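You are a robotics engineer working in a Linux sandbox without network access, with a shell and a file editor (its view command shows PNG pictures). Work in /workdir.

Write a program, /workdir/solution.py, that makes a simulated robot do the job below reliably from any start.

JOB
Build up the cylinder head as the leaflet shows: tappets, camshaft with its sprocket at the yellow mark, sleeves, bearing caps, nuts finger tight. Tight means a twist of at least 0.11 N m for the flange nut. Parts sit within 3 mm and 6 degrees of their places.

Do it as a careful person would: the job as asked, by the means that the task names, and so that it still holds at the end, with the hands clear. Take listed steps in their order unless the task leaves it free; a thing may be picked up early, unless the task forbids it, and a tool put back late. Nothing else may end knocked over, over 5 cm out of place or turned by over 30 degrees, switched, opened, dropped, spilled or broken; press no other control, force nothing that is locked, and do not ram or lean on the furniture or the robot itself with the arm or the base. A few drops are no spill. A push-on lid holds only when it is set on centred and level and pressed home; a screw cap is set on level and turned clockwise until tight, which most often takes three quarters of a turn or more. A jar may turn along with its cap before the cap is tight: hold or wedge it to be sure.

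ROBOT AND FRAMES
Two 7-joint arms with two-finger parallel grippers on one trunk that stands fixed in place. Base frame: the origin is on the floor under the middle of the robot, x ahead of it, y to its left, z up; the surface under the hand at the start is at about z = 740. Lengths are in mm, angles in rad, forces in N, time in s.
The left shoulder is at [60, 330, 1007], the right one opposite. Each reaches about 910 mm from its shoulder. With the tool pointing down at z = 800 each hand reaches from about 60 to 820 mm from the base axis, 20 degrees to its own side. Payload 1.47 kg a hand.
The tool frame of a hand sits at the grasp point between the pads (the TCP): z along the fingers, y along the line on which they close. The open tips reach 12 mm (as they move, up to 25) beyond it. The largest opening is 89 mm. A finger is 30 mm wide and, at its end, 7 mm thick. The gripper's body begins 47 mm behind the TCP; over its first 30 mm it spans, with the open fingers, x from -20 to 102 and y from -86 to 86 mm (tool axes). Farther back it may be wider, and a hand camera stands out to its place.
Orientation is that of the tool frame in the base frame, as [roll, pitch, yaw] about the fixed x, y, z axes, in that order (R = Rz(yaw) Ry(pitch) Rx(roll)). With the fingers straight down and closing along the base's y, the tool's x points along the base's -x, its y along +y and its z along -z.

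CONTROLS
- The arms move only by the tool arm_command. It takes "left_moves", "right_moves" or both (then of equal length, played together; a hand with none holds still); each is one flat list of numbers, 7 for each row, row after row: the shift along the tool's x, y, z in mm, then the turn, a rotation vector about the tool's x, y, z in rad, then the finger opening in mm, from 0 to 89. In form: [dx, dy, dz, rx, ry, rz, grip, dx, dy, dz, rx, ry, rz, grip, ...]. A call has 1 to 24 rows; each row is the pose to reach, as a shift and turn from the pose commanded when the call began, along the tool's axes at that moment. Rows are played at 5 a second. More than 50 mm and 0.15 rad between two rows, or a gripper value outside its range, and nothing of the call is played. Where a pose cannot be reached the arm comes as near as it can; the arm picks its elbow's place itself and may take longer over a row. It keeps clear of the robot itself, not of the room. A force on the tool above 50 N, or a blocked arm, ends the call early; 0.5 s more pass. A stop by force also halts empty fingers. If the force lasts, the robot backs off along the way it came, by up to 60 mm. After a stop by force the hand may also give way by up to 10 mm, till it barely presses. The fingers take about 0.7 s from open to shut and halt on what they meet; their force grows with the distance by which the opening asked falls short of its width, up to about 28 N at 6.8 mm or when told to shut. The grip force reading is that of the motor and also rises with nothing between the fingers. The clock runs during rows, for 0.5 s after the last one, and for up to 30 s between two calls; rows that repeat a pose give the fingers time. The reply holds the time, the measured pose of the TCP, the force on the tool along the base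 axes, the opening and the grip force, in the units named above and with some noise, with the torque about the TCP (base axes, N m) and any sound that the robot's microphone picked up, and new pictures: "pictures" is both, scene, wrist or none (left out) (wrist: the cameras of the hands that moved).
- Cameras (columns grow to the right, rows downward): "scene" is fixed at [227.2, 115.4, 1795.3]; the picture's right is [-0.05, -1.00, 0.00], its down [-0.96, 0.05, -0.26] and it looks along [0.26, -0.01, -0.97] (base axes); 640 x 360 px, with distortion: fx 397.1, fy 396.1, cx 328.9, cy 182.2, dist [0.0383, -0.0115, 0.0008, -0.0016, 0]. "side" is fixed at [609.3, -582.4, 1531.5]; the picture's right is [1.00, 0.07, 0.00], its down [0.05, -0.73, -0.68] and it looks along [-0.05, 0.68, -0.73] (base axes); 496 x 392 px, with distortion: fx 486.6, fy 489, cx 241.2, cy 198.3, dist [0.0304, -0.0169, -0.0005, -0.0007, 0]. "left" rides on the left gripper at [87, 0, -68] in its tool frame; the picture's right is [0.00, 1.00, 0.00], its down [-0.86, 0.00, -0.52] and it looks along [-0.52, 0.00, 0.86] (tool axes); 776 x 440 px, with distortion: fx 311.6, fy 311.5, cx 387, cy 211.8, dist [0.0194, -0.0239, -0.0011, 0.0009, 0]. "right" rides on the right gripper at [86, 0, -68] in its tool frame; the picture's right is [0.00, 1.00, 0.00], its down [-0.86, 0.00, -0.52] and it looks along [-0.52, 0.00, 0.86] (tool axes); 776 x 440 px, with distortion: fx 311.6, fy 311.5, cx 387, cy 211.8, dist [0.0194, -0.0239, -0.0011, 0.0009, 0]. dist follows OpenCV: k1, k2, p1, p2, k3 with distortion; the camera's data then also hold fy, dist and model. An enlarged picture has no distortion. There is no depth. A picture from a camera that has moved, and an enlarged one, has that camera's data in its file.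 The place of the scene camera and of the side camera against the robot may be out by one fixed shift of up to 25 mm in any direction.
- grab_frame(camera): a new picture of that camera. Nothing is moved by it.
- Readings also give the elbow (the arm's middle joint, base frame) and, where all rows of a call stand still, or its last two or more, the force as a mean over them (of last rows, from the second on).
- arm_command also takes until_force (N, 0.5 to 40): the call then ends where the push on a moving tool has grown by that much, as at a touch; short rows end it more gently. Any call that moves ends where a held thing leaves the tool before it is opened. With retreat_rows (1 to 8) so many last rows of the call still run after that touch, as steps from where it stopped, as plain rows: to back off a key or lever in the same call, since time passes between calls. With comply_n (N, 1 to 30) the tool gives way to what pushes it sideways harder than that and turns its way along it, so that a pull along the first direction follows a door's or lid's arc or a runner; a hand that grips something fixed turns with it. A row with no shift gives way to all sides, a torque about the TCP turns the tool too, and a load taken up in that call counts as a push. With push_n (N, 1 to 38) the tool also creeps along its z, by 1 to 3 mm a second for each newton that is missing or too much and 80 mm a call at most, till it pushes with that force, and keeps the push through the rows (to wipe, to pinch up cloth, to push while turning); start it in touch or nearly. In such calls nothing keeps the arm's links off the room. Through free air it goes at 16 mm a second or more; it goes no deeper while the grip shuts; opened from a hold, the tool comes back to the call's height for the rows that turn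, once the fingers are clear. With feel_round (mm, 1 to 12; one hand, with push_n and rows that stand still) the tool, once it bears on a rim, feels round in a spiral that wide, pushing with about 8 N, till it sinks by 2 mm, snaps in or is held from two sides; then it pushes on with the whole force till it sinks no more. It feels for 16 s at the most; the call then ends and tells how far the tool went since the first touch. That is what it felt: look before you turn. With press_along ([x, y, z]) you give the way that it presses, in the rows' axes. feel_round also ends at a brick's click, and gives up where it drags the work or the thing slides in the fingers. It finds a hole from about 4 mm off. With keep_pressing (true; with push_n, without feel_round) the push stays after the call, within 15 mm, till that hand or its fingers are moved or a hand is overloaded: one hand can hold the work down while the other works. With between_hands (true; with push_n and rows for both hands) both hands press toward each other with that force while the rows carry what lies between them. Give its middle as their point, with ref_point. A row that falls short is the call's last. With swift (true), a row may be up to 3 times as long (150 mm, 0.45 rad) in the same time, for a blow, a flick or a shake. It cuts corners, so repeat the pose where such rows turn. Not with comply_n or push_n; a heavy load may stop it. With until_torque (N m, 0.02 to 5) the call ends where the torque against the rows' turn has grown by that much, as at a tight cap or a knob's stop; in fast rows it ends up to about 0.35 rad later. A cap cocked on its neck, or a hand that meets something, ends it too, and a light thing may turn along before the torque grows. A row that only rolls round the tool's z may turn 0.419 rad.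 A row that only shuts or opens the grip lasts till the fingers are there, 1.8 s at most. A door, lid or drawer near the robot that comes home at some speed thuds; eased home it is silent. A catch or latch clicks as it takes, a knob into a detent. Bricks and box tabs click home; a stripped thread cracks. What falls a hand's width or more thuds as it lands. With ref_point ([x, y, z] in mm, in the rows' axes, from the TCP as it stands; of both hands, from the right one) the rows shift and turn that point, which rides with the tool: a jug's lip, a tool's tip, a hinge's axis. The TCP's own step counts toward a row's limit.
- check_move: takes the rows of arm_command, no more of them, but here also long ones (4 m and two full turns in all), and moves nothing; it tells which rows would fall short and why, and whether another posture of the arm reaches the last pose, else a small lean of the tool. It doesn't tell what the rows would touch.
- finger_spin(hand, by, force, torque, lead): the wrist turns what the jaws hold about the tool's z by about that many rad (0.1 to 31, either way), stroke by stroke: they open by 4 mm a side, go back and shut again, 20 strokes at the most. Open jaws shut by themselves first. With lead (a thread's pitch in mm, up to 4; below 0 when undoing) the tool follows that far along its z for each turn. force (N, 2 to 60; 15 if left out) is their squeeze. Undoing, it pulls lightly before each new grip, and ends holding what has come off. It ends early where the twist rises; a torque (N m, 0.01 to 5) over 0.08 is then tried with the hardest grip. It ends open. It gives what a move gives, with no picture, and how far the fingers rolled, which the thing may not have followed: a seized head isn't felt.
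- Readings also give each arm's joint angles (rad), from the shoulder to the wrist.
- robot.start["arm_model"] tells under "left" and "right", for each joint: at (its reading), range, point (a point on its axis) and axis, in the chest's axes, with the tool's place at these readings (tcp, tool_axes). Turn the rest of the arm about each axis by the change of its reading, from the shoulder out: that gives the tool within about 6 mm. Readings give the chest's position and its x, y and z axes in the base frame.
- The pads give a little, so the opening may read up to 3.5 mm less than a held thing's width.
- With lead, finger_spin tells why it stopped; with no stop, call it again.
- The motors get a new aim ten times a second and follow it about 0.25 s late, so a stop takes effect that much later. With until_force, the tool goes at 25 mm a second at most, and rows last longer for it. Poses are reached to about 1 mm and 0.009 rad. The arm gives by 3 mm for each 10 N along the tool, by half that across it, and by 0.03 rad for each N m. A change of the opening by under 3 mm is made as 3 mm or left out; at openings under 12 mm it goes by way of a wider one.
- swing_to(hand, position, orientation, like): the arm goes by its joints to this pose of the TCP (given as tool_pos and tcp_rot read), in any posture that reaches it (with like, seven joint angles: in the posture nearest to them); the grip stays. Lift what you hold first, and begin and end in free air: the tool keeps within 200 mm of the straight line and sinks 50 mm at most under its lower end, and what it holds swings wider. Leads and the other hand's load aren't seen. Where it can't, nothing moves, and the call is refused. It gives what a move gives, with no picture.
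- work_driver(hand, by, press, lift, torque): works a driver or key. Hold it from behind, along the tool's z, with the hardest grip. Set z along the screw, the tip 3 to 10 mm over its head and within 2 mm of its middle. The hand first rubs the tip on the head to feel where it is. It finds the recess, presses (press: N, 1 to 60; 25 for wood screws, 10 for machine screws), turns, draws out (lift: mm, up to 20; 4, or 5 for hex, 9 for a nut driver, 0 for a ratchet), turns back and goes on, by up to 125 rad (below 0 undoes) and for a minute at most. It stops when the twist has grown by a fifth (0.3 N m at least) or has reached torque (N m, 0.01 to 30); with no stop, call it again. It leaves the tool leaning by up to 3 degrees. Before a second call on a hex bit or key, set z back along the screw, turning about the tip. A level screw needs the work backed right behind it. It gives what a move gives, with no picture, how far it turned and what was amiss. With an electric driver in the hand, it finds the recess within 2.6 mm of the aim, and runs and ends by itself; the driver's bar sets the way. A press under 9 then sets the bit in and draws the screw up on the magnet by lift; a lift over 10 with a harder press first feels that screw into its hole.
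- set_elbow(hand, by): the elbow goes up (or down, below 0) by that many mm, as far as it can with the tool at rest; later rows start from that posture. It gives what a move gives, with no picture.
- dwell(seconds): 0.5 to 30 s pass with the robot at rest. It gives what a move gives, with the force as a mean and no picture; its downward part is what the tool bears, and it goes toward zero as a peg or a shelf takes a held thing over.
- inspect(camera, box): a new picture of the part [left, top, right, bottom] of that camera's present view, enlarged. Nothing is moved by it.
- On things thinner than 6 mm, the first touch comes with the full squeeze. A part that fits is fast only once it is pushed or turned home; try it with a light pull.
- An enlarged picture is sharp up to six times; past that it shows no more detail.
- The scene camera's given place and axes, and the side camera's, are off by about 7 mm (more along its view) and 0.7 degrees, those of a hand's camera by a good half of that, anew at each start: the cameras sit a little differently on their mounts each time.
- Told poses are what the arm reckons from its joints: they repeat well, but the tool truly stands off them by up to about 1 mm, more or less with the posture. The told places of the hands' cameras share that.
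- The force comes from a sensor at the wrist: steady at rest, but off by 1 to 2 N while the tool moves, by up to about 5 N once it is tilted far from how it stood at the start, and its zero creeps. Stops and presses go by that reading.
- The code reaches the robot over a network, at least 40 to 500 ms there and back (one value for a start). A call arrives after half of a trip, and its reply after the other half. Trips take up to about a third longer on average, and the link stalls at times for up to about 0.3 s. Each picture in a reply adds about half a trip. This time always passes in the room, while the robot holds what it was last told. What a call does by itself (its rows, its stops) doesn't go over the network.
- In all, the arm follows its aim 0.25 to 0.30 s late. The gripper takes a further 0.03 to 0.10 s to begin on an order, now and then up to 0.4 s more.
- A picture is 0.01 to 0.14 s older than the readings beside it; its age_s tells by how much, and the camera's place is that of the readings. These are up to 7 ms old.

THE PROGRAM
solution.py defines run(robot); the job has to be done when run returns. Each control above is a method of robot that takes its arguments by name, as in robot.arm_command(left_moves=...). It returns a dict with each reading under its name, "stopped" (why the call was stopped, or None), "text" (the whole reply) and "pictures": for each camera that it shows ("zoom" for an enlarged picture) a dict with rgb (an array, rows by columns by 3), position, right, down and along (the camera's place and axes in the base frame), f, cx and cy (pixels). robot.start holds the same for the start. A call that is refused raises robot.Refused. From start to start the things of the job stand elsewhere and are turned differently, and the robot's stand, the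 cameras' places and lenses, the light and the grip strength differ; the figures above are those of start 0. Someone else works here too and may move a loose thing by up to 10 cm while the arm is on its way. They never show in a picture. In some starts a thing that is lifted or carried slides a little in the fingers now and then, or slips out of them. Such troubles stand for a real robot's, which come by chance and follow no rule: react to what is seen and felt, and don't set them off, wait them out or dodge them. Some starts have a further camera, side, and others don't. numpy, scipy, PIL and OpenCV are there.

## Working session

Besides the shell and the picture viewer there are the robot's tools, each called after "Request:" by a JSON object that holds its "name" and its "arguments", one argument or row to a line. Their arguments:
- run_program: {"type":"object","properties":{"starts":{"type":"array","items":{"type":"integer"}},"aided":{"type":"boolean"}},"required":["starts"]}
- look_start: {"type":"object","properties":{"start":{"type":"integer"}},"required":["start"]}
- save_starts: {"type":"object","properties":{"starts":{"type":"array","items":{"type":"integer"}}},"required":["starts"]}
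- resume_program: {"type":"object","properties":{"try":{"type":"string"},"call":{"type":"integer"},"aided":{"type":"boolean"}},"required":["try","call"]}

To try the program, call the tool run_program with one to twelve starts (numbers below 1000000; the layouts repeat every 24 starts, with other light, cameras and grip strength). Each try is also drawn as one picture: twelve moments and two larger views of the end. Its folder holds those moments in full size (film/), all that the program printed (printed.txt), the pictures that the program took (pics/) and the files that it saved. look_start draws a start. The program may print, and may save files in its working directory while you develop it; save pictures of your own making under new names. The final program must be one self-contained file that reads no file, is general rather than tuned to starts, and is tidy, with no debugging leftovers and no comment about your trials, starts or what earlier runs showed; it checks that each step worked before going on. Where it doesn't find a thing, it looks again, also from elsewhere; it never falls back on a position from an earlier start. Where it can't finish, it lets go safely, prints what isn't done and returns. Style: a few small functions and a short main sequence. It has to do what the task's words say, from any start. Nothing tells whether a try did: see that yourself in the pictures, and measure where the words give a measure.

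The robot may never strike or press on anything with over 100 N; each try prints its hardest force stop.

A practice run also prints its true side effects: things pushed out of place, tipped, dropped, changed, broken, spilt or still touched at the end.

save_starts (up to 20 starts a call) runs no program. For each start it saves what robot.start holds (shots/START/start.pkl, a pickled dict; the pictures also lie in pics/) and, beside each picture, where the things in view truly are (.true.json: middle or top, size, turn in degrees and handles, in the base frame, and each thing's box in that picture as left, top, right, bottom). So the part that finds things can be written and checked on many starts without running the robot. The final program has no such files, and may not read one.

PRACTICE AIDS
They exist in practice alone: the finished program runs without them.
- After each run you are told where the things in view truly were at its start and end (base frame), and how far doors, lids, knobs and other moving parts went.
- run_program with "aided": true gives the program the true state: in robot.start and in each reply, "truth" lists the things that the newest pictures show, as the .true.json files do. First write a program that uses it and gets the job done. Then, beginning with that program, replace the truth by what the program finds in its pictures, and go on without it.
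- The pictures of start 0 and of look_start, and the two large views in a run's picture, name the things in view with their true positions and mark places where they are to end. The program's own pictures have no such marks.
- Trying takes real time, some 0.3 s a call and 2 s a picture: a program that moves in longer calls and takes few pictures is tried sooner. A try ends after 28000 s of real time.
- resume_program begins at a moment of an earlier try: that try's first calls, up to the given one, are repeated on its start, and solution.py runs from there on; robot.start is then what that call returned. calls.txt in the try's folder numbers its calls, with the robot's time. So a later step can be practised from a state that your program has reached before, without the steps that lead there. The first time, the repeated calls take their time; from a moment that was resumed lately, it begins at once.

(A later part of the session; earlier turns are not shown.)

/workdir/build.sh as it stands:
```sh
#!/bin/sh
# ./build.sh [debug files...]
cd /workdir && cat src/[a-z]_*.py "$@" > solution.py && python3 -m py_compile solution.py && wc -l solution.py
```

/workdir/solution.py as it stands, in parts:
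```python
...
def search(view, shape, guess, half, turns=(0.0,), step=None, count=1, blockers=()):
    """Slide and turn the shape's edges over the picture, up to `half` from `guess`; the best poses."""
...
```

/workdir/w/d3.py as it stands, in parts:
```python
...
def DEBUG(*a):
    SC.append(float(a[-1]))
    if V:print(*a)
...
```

```bash
cd /workdir; ./build.sh; cp solution.py bak/solution_053.py; rm -rf bak/src_053; cp -r src bak/src_053; python3 - <<'EOF'
import ast,re,collections
s=open('solution.py').read();t=ast.parse(s)
names=[n.name for n in ast.walk(t) if isinstance(n,(ast.FunctionDef,ast.ClassDef))]+[a.asname or a.name for n in ast.walk(t) if isinstance(n,(ast.Import,ast.ImportFrom)) for a in n.names]+[x.id for n in t.body if isinstance(n,ast.Assign) for g in n.targets for x in ast.walk(g) if isinstance(x,ast.Name)]
c=collections.Counter(re.findall(r'\w+',s));print('unused:',[n for n in names if c[n]<2])
print([l for l in s.splitlines() if re.search(r'print\(|open\(|truth|DEBUG|pickle',l)])
print('longest function',max((n.end_lineno-n.lineno,n.name) for n in ast.walk(t) if isinstance(n,ast.FunctionDef)))
EOF
```

```text
1642 solution.py
unused: ['run']
['        print(f"Stopped: {trouble}. Not done:", ", ".join(seat.shape.name for seat in SEATS[len(cell.mounted):]))', '            print(f"The {hand.side} hand is not clear: {trouble}")']
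longest function (28, 'refine')
```

Request:
{"name": "run_program", "arguments": {
  "starts": [107,108,114,115,116,117,118,119,120,121,122,123],
  "aided": false
}}

```text
start 107: the program ran to its end; ended at 1789 s after 791 calls; force stops 0; side effects: none; picture: runs/053_start107/film.png
truly, at the start (base frame, mm): small tappet middle [490.0, 261.0, 754.0], turned 18.0 degrees; large tappet middle [495.0, 101.0, 754.0], turned -92.0 degrees; large tappet middle [485.0, -144.0, 754.0], turned 19.0 degrees; small tappet middle [462.0, 177.0, 754.0], turned -142.0 degrees; small tappet middle [474.0, 46.0, 754.0], turned -117.0 degrees; large tappet middle [492.0, -236.0, 754.0], turned -35.0 degrees; camshaft middle [562.0, 33.0, 774.0], turned -94.0 degrees; dowel sleeve middle [484.0, 343.0, 748.0], turned -150.0 degrees; bearing cap middle [776.0, 295.0, 750.0], turned -80.0 degrees; dowel sleeve middle [595.0, 270.0, 748.0], turned -118.0 degrees; bearing cap middle [716.0, 247.0, 750.0], turned 78.0 degrees; flange nut middle [476.0, -52.0, 746.0], turned 33.0 degrees; flange nut middle [666.0, -204.0, 746.0], turned 109.0 degrees; flange nut middle [581.0, -249.0, 746.0], turned -40.0 degrees; flange nut middle [619.0, -201.0, 746.0], turned 51.0 degrees; camshaft rest middle [562.0, 49.0, 757.0], turned -94.0 degrees
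truly, at the end (base frame, mm): small tappet middle [688.0, 149.0, 815.0], turned -54.0 degrees; large tappet middle [687.0, 111.0, 815.0], turned -155.0 degrees; large tappet middle [686.0, 49.0, 815.0], turned -43.0 degrees; small tappet middle [683.0, -51.0, 815.0], turned -101.0 degrees; small tappet middle [685.0, 11.0, 815.0], turned -68.0 degrees; large tappet middle [682.0, -89.0, 815.0], turned 113.0 degrees; camshaft middle [685.0, 14.0, 850.0], turned -91.0 degrees; dowel sleeve middle [658.0, -19.0, 853.0], turned -75.0 degrees; bearing cap middle [687.0, 80.0, 860.0], turned -91.0 degrees; dowel sleeve middle [661.0, 81.0, 853.0], turned -107.0 degrees; bearing cap middle [685.0, -20.0, 860.0], turned -92.0 degrees; flange nut middle [713.0, 79.0, 877.0], turned 152.0 degrees; flange nut middle [658.0, -19.0, 877.0], turned 140.0 degrees; flange nut middle [661.0, 81.0, 877.0], turned 90.0 degrees; flange nut middle [710.0, -21.0, 877.0], turned -159.0 degrees; plug boot middle [438.0, -374.0, 749.0], turned 179.0 degrees

start 108: the program ran to its end; ended at 1011 s after 503 calls; force stops 0; side effects: none; picture: runs/053_start108/film.png
truly, at the start (base frame, mm): small tappet middle [550.0, 144.0, 754.0], turned -160.0 degrees; large tappet middle [503.0, -42.0, 754.0], turned -80.0 degrees; large tappet middle [502.0, -116.0, 754.0], turned 156.0 degrees; small tappet middle [636.0, 177.0, 754.0], turned -7.0 degrees; small tappet middle [518.0, 85.0, 754.0], turned 174.0 degrees; large tappet middle [579.0, -294.0, 754.0], turned -103.0 degrees; camshaft middle [615.0, -13.0, 774.0], turned -98.0 degrees; dowel sleeve middle [674.0, 243.0, 748.0], turned 159.0 degrees; bearing cap middle [609.0, 229.0, 750.0], turned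 -84.0 degrees; dowel sleeve middle [705.0, 224.0, 748.0], turned 84.0 degrees; bearing cap middle [818.0, 204.0, 750.0], turned -149.0 degrees; flange nut middle [530.0, -204.0, 746.0], turned -126.0 degrees; flange nut middle [763.0, -247.0, 746.0], turned 127.0 degrees; flange nut middle [605.0, -225.0, 746.0], turned -35.0 degrees; flange nut middle [668.0, -363.0, 746.0], turned -101.0 degrees; camshaft rest middle [616.0, 3.0, 757.0], turned -98.0 degrees
truly, at the end (base frame, mm): small tappet middle [738.0, -58.0, 815.0], turned -169.0 degrees; large tappet middle [741.0, -21.0, 815.0], turned -121.0 degrees; large tappet middle [747.0, 41.0, 815.0], turned -151.0 degrees; small tappet middle [750.0, 79.0, 815.0], turned 27.0 degrees; small tappet middle [733.0, -120.0, 815.0], turned 127.0 degrees; large tappet middle [729.0, -158.0, 815.0], turned 33.0 degrees; camshaft middle [738.0, -56.0, 850.0], turned -95.0 degrees; dowel sleeve middle [710.0, -87.0, 853.0], turned 63.0 degrees; bearing cap middle [736.0, -89.0, 861.0], turned -95.0 degrees; dowel sleeve middle [718.0, 12.0, 853.0], turned 9.0 degrees; bearing cap middle [744.0, 10.0, 861.0], turned -95.0 degrees; flange nut middle [530.0, -204.0, 746.0], turned -126.0 degrees; flange nut middle [770.0, 8.0, 881.0], turned -178.0 degrees; flange nut middle [605.0, -225.0, 746.0], turned -35.0 degrees; flange nut middle [668.0, -363.0, 746.0], turned -101.0 degrees; plug boot middle [467.0, -427.0, 749.0], turned 175.0 degrees
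Stopped: the nut does not get tight. Not done: nut, nut, nut, nut

start 114: the program ran to its end; ended at 1744 s after 801 calls; force stops 0; side effects: none; picture: runs/053_start114/film.png
truly, at the start (base frame, mm): small tappet middle [446.0, 113.0, 754.0], turned -119.0 degrees; large tappet middle [459.0, -134.0, 754.0], turned -55.0 degrees; large tappet middle [479.0, -253.0, 754.0], turned -79.0 degrees; small tappet middle [449.0, 19.0, 754.0], turned -67.0 degrees; small tappet middle [450.0, -35.0, 754.0], turned 82.0 degrees; large tappet middle [469.0, -350.0, 754.0], turned 8.0 degrees; camshaft middle [556.0, -95.0, 774.0], turned -91.0 degrees; dowel sleeve middle [491.0, 211.0, 748.0], turned -93.0 degrees; bearing cap middle [594.0, 197.0, 750.0], turned -159.0 degrees; dowel sleeve middle [595.0, 132.0, 748.0], turned -180.0 degrees; bearing cap middle [687.0, 174.0, 750.0], turned -97.0 degrees; flange nut middle [611.0, -366.0, 746.0], turned -131.0 degrees; flange nut middle [645.0, -313.0, 746.0], turned 11.0 degrees; flange nut middle [607.0, -324.0, 746.0], turned -27.0 degrees; flange nut middle [554.0, -284.0, 746.0], turned -146.0 degrees; camshaft rest middle [555.0, -79.0, 757.0], turned -91.0 degrees
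truly, at the end (base frame, mm): small tappet middle [674.0, 46.0, 815.0], turned -81.0 degrees; large tappet middle [674.0, -54.0, 815.0], turned -82.0 degrees; large tappet middle [674.0, 9.0, 815.0], turned -130.0 degrees; small tappet middle [673.0, -92.0, 815.0], turned -26.0 degrees; small tappet middle [673.0, -154.0, 815.0], turned 135.0 degrees; large tappet middle [672.0, -191.0, 815.0], turned 80.0 degrees; camshaft middle [673.0, -88.0, 850.0], turned -90.0 degrees; dowel sleeve middle [647.0, -122.0, 853.0], turned -107.0 degrees; bearing cap middle [673.0, -122.0, 860.0], turned -91.0 degrees; dowel sleeve middle [648.0, -22.0, 853.0], turned 117.0 degrees; bearing cap middle [674.0, -22.0, 860.0], turned -90.0 degrees; flange nut middle [700.0, -23.0, 877.0], turned -159.0 degrees; flange nut middle [699.0, -123.0, 877.0], turned 79.0 degrees; flange nut middle [648.0, -22.0, 877.0], turned 81.0 degrees; flange nut middle [647.0, -122.0, 877.0], turned -108.0 degrees; plug boot middle [433.0, -481.0, 749.0], turned 180.0 degrees

start 115: the program ran to its end; ended at 2012 s after 873 calls; force stops 0; side effects: none; picture: runs/053_start115/film.png
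truly, at the start (base frame, mm): small tappet middle [503.0, 54.0, 754.0], turned -9.0 degrees; large tappet middle [414.0, -147.0, 754.0], turned 107.0 degrees; large tappet middle [412.0, -231.0, 754.0], turned -102.0 degrees; small tappet middle [415.0, -4.0, 754.0], turned 120.0 degrees; small tappet middle [430.0, -58.0, 754.0], turned -106.0 degrees; large tappet middle [411.0, -384.0, 754.0], turned -37.0 degrees; camshaft middle [517.0, -136.0, 774.0], turned -95.0 degrees; dowel sleeve middle [439.0, 154.0, 748.0], turned -108.0 degrees; bearing cap middle [680.0, 149.0, 750.0], turned -43.0 degrees; dowel sleeve middle [557.0, 37.0, 748.0], turned -108.0 degrees; bearing cap middle [626.0, 86.0, 750.0], turned -104.0 degrees; flange nut middle [493.0, -338.0, 746.0], turned -120.0 degrees; flange nut middle [676.0, -331.0, 746.0], turned -114.0 degrees; flange nut middle [580.0, -363.0, 746.0], turned -172.0 degrees; flange nut middle [635.0, -347.0, 746.0], turned 141.0 degrees; camshaft rest middle [518.0, -120.0, 757.0], turned -95.0 degrees
truly, at the end (base frame, mm): small tappet middle [655.0, -145.0, 815.0], turned 6.0 degrees; large tappet middle [659.0, -107.0, 815.0], turned 165.0 degrees; large tappet middle [664.0, -45.0, 815.0], turned -35.0 degrees; small tappet middle [667.0, -7.0, 815.0], turned -130.0 degrees; small tappet middle [650.0, -206.0, 815.0], turned -69.0 degrees; large tappet middle [647.0, -244.0, 815.0], turned 39.0 degrees; camshaft middle [655.0, -142.0, 850.0], turned -95.0 degrees; dowel sleeve middle [627.0, -173.0, 853.0], turned -129.0 degrees; bearing cap middle [653.0, -176.0, 860.0], turned -95.0 degrees; dowel sleeve middle [635.0, -74.0, 853.0], turned -160.0 degrees; bearing cap middle [662.0, -76.0, 860.0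], turned -95.0 degrees; flange nut middle [635.0, -74.0, 877.0], turned -44.0 degrees; flange nut middle [687.0, -78.0, 877.0], turned 84.0 degrees; flange nut middle [678.0, -178.0, 877.0], turned -106.0 degrees; flange nut middle [627.0, -173.0, 877.0], turned -114.0 degrees; plug boot middle [385.0, -514.0, 749.0], turned 175.0 degrees

start 116: the program ran to its end; ended at 2102 s after 823 calls; force stops 0; side effects: none; picture: runs/053_start116/film.png
truly, at the start (base frame, mm): small tappet middle [287.0, 202.0, 754.0], turned -132.0 degrees; large tappet middle [251.0, -107.0, 754.0], turned -65.0 degrees; large tappet middle [273.0, -170.0, 754.0], turned -92.0 degrees; small tappet middle [253.0, 86.0, 754.0], turned -118.0 degrees; small tappet middle [286.0, 27.0, 754.0], turned 133.0 degrees; large tappet middle [289.0, -288.0, 754.0], turned -126.0 degrees; camshaft middle [353.0, -78.0, 774.0], turned -90.0 degrees; dowel sleeve middle [448.0, 248.0, 748.0], turned -2.0 degrees; bearing cap middle [427.0, 170.0, 750.0], turned 119.0 degrees; dowel sleeve middle [243.0, 144.0, 748.0], turned 42.0 degrees; bearing cap middle [540.0, 182.0, 750.0], turned -74.0 degrees; flange nut middle [287.0, -226.0, 746.0], turned 162.0 degrees; flange nut middle [596.0, -140.0, 746.0], turned -21.0 degrees; flange nut middle [389.0, -344.0, 746.0], turned -170.0 degrees; flange nut middle [590.0, -219.0, 746.0], turned 79.0 degrees; camshaft rest middle [352.0, -62.0, 757.0], turned -90.0 degrees
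truly, at the end (base frame, mm): small tappet middle [483.0, 51.0, 815.0], turned -123.0 degrees; large tappet middle [483.0, 13.0, 815.0], turned -86.0 degrees; large tappet middle [484.0, -49.0, 815.0], turned -113.0 degrees; small tappet middle [485.0, -149.0, 815.0], turned -99.0 degrees; small tappet middle [485.0, -87.0, 815.0], turned 163.0 degrees; large tappet middle [485.0, -187.0, 815.0], turned -121.0 degrees; camshaft middle [485.0, -84.0, 849.0], turned -89.0 degrees; dowel sleeve middle [459.0, -119.0, 853.0], turned -22.0 degrees; bearing cap middle [485.0, -118.0, 860.0], turned -89.0 degrees; dowel sleeve middle [458.0, -18.0, 853.0], turned -26.0 degrees; bearing cap middle [484.0, -18.0, 860.0], turned -89.0 degrees; flange nut middle [510.0, -18.0, 877.0], turned -168.0 degrees; flange nut middle [458.0, -18.0, 877.0], turned -67.0 degrees; flange nut middle [459.0, -118.0, 877.0], turned -98.0 degrees; flange nut middle [511.0, -118.0, 877.0], turned -168.0 degrees; plug boot middle [289.0, -480.0, 749.0], turned 0.0 degrees

start 117: the program ran to its end; ended at 944 s after 504 calls; force stops 0; side effects: none; picture: runs/053_start117/film.png
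truly, at the start (base frame, mm): small tappet middle [505.0, 238.0, 754.0], turned -87.0 degrees; large tappet middle [508.0, -40.0, 754.0], turned 35.0 degrees; large tappet middle [601.0, -241.0, 754.0], turned -77.0 degrees; small tappet middle [502.0, 183.0, 754.0], turned -12.0 degrees; small tappet middle [503.0, 29.0, 754.0], turned 14.0 degrees; large tappet middle [498.0, -125.0, 754.0], turned 129.0 degrees; camshaft middle [615.0, 11.0, 774.0], turned -92.0 degrees; dowel sleeve middle [645.0, 221.0, 748.0], turned 25.0 degrees; bearing cap middle [820.0, 294.0, 750.0], turned -15.0 degrees; dowel sleeve middle [550.0, 209.0, 748.0], turned 32.0 degrees; bearing cap middle [732.0, 236.0, 750.0], turned -74.0 degrees; flange nut middle [702.0, -216.0, 746.0], turned 88.0 degrees; flange nut middle [764.0, -242.0, 746.0], turned 122.0 degrees; flange nut middle [549.0, -255.0, 746.0], turned 177.0 degrees; flange nut middle [768.0, -280.0, 746.0], turned -163.0 degrees; camshaft rest middle [614.0, 27.0, 757.0], turned -92.0 degrees
truly, at the end (base frame, mm): small tappet middle [739.0, 135.0, 815.0], turned -23.0 degrees; large tappet middle [743.0, 35.0, 815.0], turned 180.0 degrees; large tappet middle [749.0, -103.0, 815.0], turned 38.0 degrees; small tappet middle [747.0, -65.0, 815.0], turned -50.0 degrees; small tappet middle [745.0, -3.0, 815.0], turned 76.0 degrees; large tappet middle [741.0, 97.0, 815.0], turned 174.0 degrees; camshaft middle [745.0, 0.0, 849.0], turned -88.0 degrees; dowel sleeve middle [716.0, 65.0, 853.0], turned -56.0 degrees; bearing cap middle [746.0, -34.0, 861.0], turned -88.0 degrees; dowel sleeve middle [720.0, -35.0, 853.0], turned -41.0 degrees; bearing cap middle [742.0, 66.0, 861.0], turned -88.0 degrees; flange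 nut middle [702.0, -216.0, 746.0], turned 88.0 degrees; flange nut middle [764.0, -242.0, 746.0], turned 122.0 degrees; flange nut middle [768.0, 67.0, 884.0], turned 130.0 degrees; flange nut middle [768.0, -280.0, 746.0], turned -163.0 degrees; plug boot middle [524.0, -404.0, 749.0], turned -178.0 degrees
Stopped: the nut does not get tight. Not done: nut, nut, nut, nut

start 118: the program ran to its end; ended at 2105 s after 996 calls; force stops 0; side effects: none; picture: runs/053_start118/film.png
truly, at the start (base frame, mm): small tappet middle [573.0, 95.0, 754.0], turned 43.0 degrees; large tappet middle [566.0, -20.0, 754.0], turned -76.0 degrees; large tappet middle [555.0, -126.0, 754.0], turned 23.0 degrees; small tappet middle [563.0, 41.0, 754.0], turned -100.0 degrees; small tappet middle [508.0, -28.0, 754.0], turned 65.0 degrees; large tappet middle [550.0, -257.0, 754.0], turned 60.0 degrees; camshaft middle [631.0, -20.0, 774.0], turned -94.0 degrees; dowel sleeve middle [559.0, 234.0, 748.0], turned 157.0 degrees; bearing cap middle [848.0, 234.0, 750.0], turned -53.0 degrees; dowel sleeve middle [619.0, 229.0, 748.0], turned 155.0 degrees; bearing cap middle [731.0, 211.0, 750.0], turned -83.0 degrees; flange nut middle [794.0, -236.0, 746.0], turned -84.0 degrees; flange nut middle [692.0, -255.0, 746.0], turned 54.0 degrees; flange nut middle [784.0, -335.0, 746.0], turned 78.0 degrees; flange nut middle [684.0, -300.0, 746.0], turned -107.0 degrees; camshaft rest middle [631.0, -4.0, 757.0], turned -94.0 degrees
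truly, at the end (base frame, mm): small tappet middle [761.0, -100.0, 815.0], turned 124.0 degrees; large tappet middle [772.0, 62.0, 815.0], turned -169.0 degrees; large tappet middle [768.0, 0.0, 815.0], turned 158.0 degrees; small tappet middle [765.0, -38.0, 815.0], turned 121.0 degrees; small tappet middle [775.0, 100.0, 815.0], turned 137.0 degrees; large tappet middle [759.0, -138.0, 815.0], turned 179.0 degrees; camshaft middle [765.0, -34.0, 850.0], turned -94.0 degrees; bearing cap middle [763.0, -69.0, 860.0], turned -94.0 degrees; dowel sleeve middle [744.0, 33.0, 853.0], turned -160.0 degrees; bearing cap middle [770.0, 31.0, 860.0], turned -94.0 degrees; flange nut middle [796.0, 29.0, 877.0], turned -96.0 degrees; flange nut middle [744.0, 33.0, 877.0], turned 18.0 degrees; flange nut middle [737.0, -67.0, 877.0], turned 138.0 degrees; flange nut middle [789.0, -71.0, 877.0], turned 16.0 degrees; plug boot middle [502.0, -412.0, 749.0], turned 176.0 degrees; plug boot middle [540.0, -415.0, 749.0], turned -4.0 degrees

start 119: the program ran to its end; ended at 1824 s after 844 calls; force stops 0; side effects: none; picture: runs/053_start119/film.png
truly, at the start (base frame, mm): small tappet middle [475.0, 87.0, 754.0], turned 33.0 degrees; large tappet middle [435.0, -140.0, 754.0], turned -94.0 degrees; large tappet middle [430.0, -193.0, 754.0], turned -94.0 degrees; small tappet middle [442.0, 162.0, 754.0], turned 2.0 degrees; small tappet middle [458.0, 6.0, 754.0], turned 81.0 degrees; large tappet middle [446.0, -348.0, 754.0], turned -85.0 degrees; camshaft middle [532.0, -109.0, 774.0], turned -90.0 degrees; dowel sleeve middle [575.0, 75.0, 748.0], turned -87.0 degrees; bearing cap middle [631.0, 170.0, 750.0], turned -82.0 degrees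; dowel sleeve middle [532.0, 89.0, 748.0], turned -71.0 degrees; bearing cap middle [610.0, 123.0, 750.0], turned -82.0 degrees; flange nut middle [577.0, -293.0, 746.0], turned -178.0 degrees; flange nut middle [656.0, -310.0, 746.0], turned 54.0 degrees; flange nut middle [531.0, -342.0, 746.0], turned 37.0 degrees; flange nut middle [602.0, -399.0, 746.0], turned 126.0 degrees; camshaft rest middle [531.0, -93.0, 757.0], turned -90.0 degrees
truly, at the end (base frame, mm): small tappet middle [672.0, -173.0, 815.0], turned 74.0 degrees; large tappet middle [671.0, -73.0, 815.0], turned -54.0 degrees; large tappet middle [671.0, -11.0, 815.0], turned -113.0 degrees; small tappet middle [671.0, 27.0, 815.0], turned 85.0 degrees; small tappet middle [671.0, -111.0, 815.0], turned 134.0 degrees; large tappet middle [672.0, -211.0, 815.0], turned -13.0 degrees; camshaft middle [671.0, -108.0, 850.0], turned -90.0 degrees; dowel sleeve middle [645.0, -42.0, 853.0], turned -101.0 degrees; bearing cap middle [672.0, -142.0, 860.0], turned -90.0 degrees; dowel sleeve middle [646.0, -142.0, 853.0], turned -107.0 degrees; bearing cap middle [671.0, -42.0, 860.0], turned -90.0 degrees; flange nut middle [697.0, -42.0, 877.0], turned 139.0 degrees; flange nut middle [645.0, -42.0, 877.0], turned 82.0 degrees; flange nut middle [646.0, -142.0, 877.0], turned 71.0 degrees; flange nut middle [698.0, -142.0, 877.0], turned -101.0 degrees; plug boot middle [436.0, -504.0, 749.0], turned -180.0 degrees

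start 120: the program ran to its end; ended at 2131 s after 918 calls; force stops 0; side effects: none; picture: runs/053_start120/film.png
truly, at the start (base frame, mm): small tappet middle [468.0, 260.0, 754.0], turned 34.0 degrees; large tappet middle [439.0, 50.0, 754.0], turned 5.0 degrees; large tappet middle [467.0, -10.0, 754.0], turned -71.0 degrees; small tappet middle [419.0, 204.0, 754.0], turned -128.0 degrees; small tappet middle [472.0, 105.0, 754.0], turned -176.0 degrees; large tappet middle [500.0, -145.0, 754.0], turned -95.0 degrees; camshaft middle [544.0, 51.0, 774.0], turned -87.0 degrees; dowel sleeve middle [457.0, 325.0, 748.0], turned -48.0 degrees; bearing cap middle [615.0, 351.0, 750.0], turned -121.0 degrees; dowel sleeve middle [555.0, 277.0, 748.0], turned 46.0 degrees; bearing cap middle [747.0, 364.0, 750.0], turned 74.0 degrees; flange nut middle [615.0, -173.0, 746.0], turned 3.0 degrees; flange nut middle [611.0, -133.0, 746.0], turned -50.0 degrees; flange nut middle [670.0, -209.0, 746.0], turned -29.0 degrees; flange nut middle [590.0, -211.0, 746.0], turned 65.0 degrees; camshaft rest middle [542.0, 67.0, 757.0], turned -87.0 degrees
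truly, at the end (base frame, mm): small tappet middle [680.0, 9.0, 815.0], turned 81.0 degrees; large tappet middle [675.0, 171.0, 815.0], turned -43.0 degrees; large tappet middle [677.0, 109.0, 815.0], turned -117.0 degrees; small tappet middle [673.0, 209.0, 815.0], turned 173.0 degrees; small tappet middle [678.0, 71.0, 815.0], turned 46.0 degrees; large tappet middle [681.0, -29.0, 815.0], turned -167.0 degrees; camshaft middle [677.0, 74.0, 850.0], turned -88.0 degrees; dowel sleeve middle [652.0, 39.0, 853.0], turned 37.0 degrees; bearing cap middle [676.0, 140.0, 860.0], turned -88.0 degrees; dowel sleeve middle [650.0, 139.0, 853.0], turned 56.0 degrees; bearing cap middle [679.0, 40.0, 860.0], turned -89.0 degrees; flange nut middle [702.0, 140.0, 877.0], turned 61.0 degrees; flange nut middle [705.0, 40.0, 877.0], turned -100.0 degrees; flange nut middle [653.0, 39.0, 877.0], turned 23.0 degrees; flange nut middle [650.0, 139.0, 877.0], turned -147.0 degrees; plug boot middle [452.0, -327.0, 749.0], turned -178.0 degrees

start 121: the program ran to its end; ended at 2221 s after 871 calls; force stops 0; side effects: none; picture: runs/053_start121/film.png
truly, at the start (base frame, mm): small tappet middle [458.0, 168.0, 754.0], turned -21.0 degrees; large tappet middle [477.0, -54.0, 754.0], turned -102.0 degrees; large tappet middle [510.0, -229.0, 754.0], turned -111.0 degrees; small tappet middle [475.0, 92.0, 754.0], turned -133.0 degrees; small tappet middle [475.0, 16.0, 754.0], turned -159.0 degrees; large tappet middle [451.0, -239.0, 754.0], turned -104.0 degrees; camshaft middle [546.0, -7.0, 774.0], turned -89.0 degrees; dowel sleeve middle [555.0, 260.0, 748.0], turned -161.0 degrees; bearing cap middle [614.0, 304.0, 750.0], turned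 85.0 degrees; dowel sleeve middle [515.0, 221.0, 748.0], turned -95.0 degrees; bearing cap middle [636.0, 236.0, 750.0], turned 73.0 degrees; flange nut middle [624.0, -197.0, 746.0], turned -157.0 degrees; flange nut middle [745.0, -246.0, 746.0], turned 91.0 degrees; flange nut middle [636.0, -315.0, 746.0], turned -16.0 degrees; flange nut middle [776.0, -197.0, 746.0], turned 158.0 degrees; camshaft rest middle [545.0, 9.0, 757.0], turned -89.0 degrees
truly, at the end (base frame, mm): small tappet middle [677.0, 114.0, 815.0], turned -77.0 degrees; large tappet middle [678.0, 76.0, 815.0], turned -95.0 degrees; large tappet middle [681.0, 15.0, 815.0], turned -158.0 degrees; small tappet middle [683.0, -23.0, 815.0], turned -42.0 degrees; small tappet middle [685.0, -85.0, 815.0], turned -45.0 degrees; large tappet middle [687.0, -123.0, 815.0], turned -44.0 degrees; camshaft middle [683.0, -21.0, 850.0], turned -88.0 degrees; dowel sleeve middle [654.0, 44.0, 853.0], turned -158.0 degrees; bearing cap middle [684.0, -54.0, 860.0], turned -88.0 degrees; dowel sleeve middle [658.0, -55.0, 853.0], turned -90.0 degrees; bearing cap middle [680.0, 46.0, 860.0], turned -88.0 degrees; flange nut middle [706.0, 47.0, 877.0], turned -90.0 degrees; flange nut middle [710.0, -53.0, 877.0], turned 80.0 degrees; flange nut middle [654.0, 45.0, 877.0], turned 143.0 degrees; flange nut middle [658.0, -55.0, 877.0], turned 114.0 degrees; plug boot middle [462.0, -424.0, 749.0], turned -178.0 degrees

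start 122: the program ran to its end; ended at 1802 s after 814 calls; force stops 0; side effects: none; picture: runs/053_start122/film.png
truly, at the start (base frame, mm): small tappet middle [441.0, 132.0, 754.0], turned -34.0 degrees; large tappet middle [443.0, -82.0, 754.0], turned -90.0 degrees; large tappet middle [464.0, -171.0, 754.0], turned -111.0 degrees; small tappet middle [501.0, 126.0, 754.0], turned -94.0 degrees; small tappet middle [460.0, 74.0, 754.0], turned 4.0 degrees; large tappet middle [471.0, -258.0, 754.0], turned -14.0 degrees; camshaft middle [554.0, -64.0, 774.0], turned -99.0 degrees; dowel sleeve middle [465.0, 218.0, 748.0], turned -65.0 degrees; bearing cap middle [591.0, 226.0, 750.0], turned -54.0 degrees; dowel sleeve middle [539.0, 160.0, 748.0], turned -108.0 degrees; bearing cap middle [718.0, 198.0, 750.0], turned -169.0 degrees; flange nut middle [564.0, -255.0, 746.0], turned -68.0 degrees; flange nut middle [726.0, -283.0, 746.0], turned -132.0 degrees; flange nut middle [620.0, -390.0, 746.0], turned -173.0 degrees; flange nut middle [634.0, -331.0, 746.0], turned -79.0 degrees; camshaft rest middle [556.0, -48.0, 757.0], turned -99.0 degrees
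truly, at the end (base frame, mm): small tappet middle [695.0, 60.0, 815.0], turned 0.0 degrees; large tappet middle [690.0, -40.0, 815.0], turned -135.0 degrees; large tappet middle [693.0, 22.0, 815.0], turned 164.0 degrees; small tappet middle [688.0, -78.0, 815.0], turned -58.0 degrees; small tappet middle [686.0, -140.0, 815.0], turned 43.0 degrees; large tappet middle [684.0, -177.0, 815.0], turned 42.0 degrees; camshaft middle [688.0, -75.0, 850.0], turned -93.0 degrees; dowel sleeve middle [661.0, -108.0, 853.0], turned -82.0 degrees; bearing cap middle [687.0, -109.0, 860.0], turned -93.0 degrees; dowel sleeve middle [666.0, -8.0, 853.0], turned -169.0 degrees; bearing cap middle [692.0, -9.0, 860.0], turned -93.0 degrees; flange nut middle [665.0, -8.0, 877.0], turned -101.0 degrees; flange nut middle [717.0, -10.0, 877.0], turned -156.0 degrees; flange nut middle [661.0, -108.0, 877.0], turned -49.0 degrees; flange nut middle [713.0, -110.0, 877.0], turned -111.0 degrees; plug boot middle [434.0, -458.0, 749.0], turned 177.0 degrees

start 123: the program ran to its end; ended at 1762 s after 810 calls; force stops 0; side effects: none; picture: runs/053_start123/film.png
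truly, at the start (base frame, mm): small tappet middle [418.0, 199.0, 754.0], turned 176.0 degrees; large tappet middle [383.0, -56.0, 754.0], turned -93.0 degrees; large tappet middle [395.0, -120.0, 754.0], turned -94.0 degrees; small tappet middle [420.0, 142.0, 754.0], turned -103.0 degrees; small tappet middle [387.0, 28.0, 754.0], turned 73.0 degrees; large tappet middle [370.0, -208.0, 754.0], turned -116.0 degrees; camshaft middle [488.0, -43.0, 774.0], turned -97.0 degrees; dowel sleeve middle [443.0, 272.0, 748.0], turned -118.0 degrees; bearing cap middle [746.0, 221.0, 750.0], turned 162.0 degrees; dowel sleeve middle [477.0, 238.0, 748.0], turned -124.0 degrees; bearing cap middle [593.0, 222.0, 750.0], turned -87.0 degrees; flange nut middle [572.0, -223.0, 746.0], turned -64.0 degrees; flange nut middle [705.0, -224.0, 746.0], turned 36.0 degrees; flange nut middle [612.0, -304.0, 746.0], turned 17.0 degrees; flange nut middle [476.0, -307.0, 746.0], turned -168.0 degrees; camshaft rest middle [490.0, -27.0, 757.0], turned -97.0 degrees
truly, at the end (base frame, mm): small tappet middle [624.0, 100.0, 815.0], turned -114.0 degrees; large tappet middle [623.0, 63.0, 815.0], turned -137.0 degrees; large tappet middle [620.0, 1.0, 815.0], turned -137.0 degrees; small tappet middle [618.0, -37.0, 815.0], turned -65.0 degrees; small tappet middle [616.0, -99.0, 815.0], turned 113.0 degrees; large tappet middle [615.0, -137.0, 815.0], turned 175.0 degrees; camshaft middle [619.0, -35.0, 850.0], turned -92.0 degrees; dowel sleeve middle [592.0, -67.0, 854.0], turned 154.0 degrees; bearing cap middle [617.0, -68.0, 860.0], turned -92.0 degrees; dowel sleeve middle [596.0, 33.0, 854.0], turned -179.0 degrees; bearing cap middle [622.0, 32.0, 860.0], turned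 -92.0 degrees; flange nut middle [596.0, 33.0, 877.0], turned 129.0 degrees; flange nut middle [647.0, 31.0, 877.0], turned 19.0 degrees; flange nut middle [643.0, -69.0, 877.0], turned 81.0 degrees; flange nut middle [591.0, -67.0, 877.0], turned -101.0 degrees; plug boot middle [365.0, -418.0, 749.0], turned 178.0 degrees
```

```bash
cd /workdir; ls; ls runs | tail -30; wc -l src/* solution.py
```

```text
__pycache__
bak
build.sh
dbuild.py
pics
runs
shots
solution.py
src
start0
w
051_start86
051_start91
051_start92
051_start93
051_start94
051_start95
052_start100
052_start101
052_start102
052_start103
052_start104
052_start106
052_start111
052_start62
052_start96
052_start97
052_start98
052_start99
053_start107
053_start108
053_start114
053_start115
053_start116
053_start117
053_start118
053_start119
053_start120
053_start121
053_start122
053_start123
   317 src/a_geometry.py
   132 src/b_vision.py
   222 src/c_hand.py
   276 src/d_parts.py
   315 src/e_plan.py
   344 src/f_work.py
    36 src/g_main.py
   125 src/zdebug.txt
  1642 solution.py
  3409 total
```

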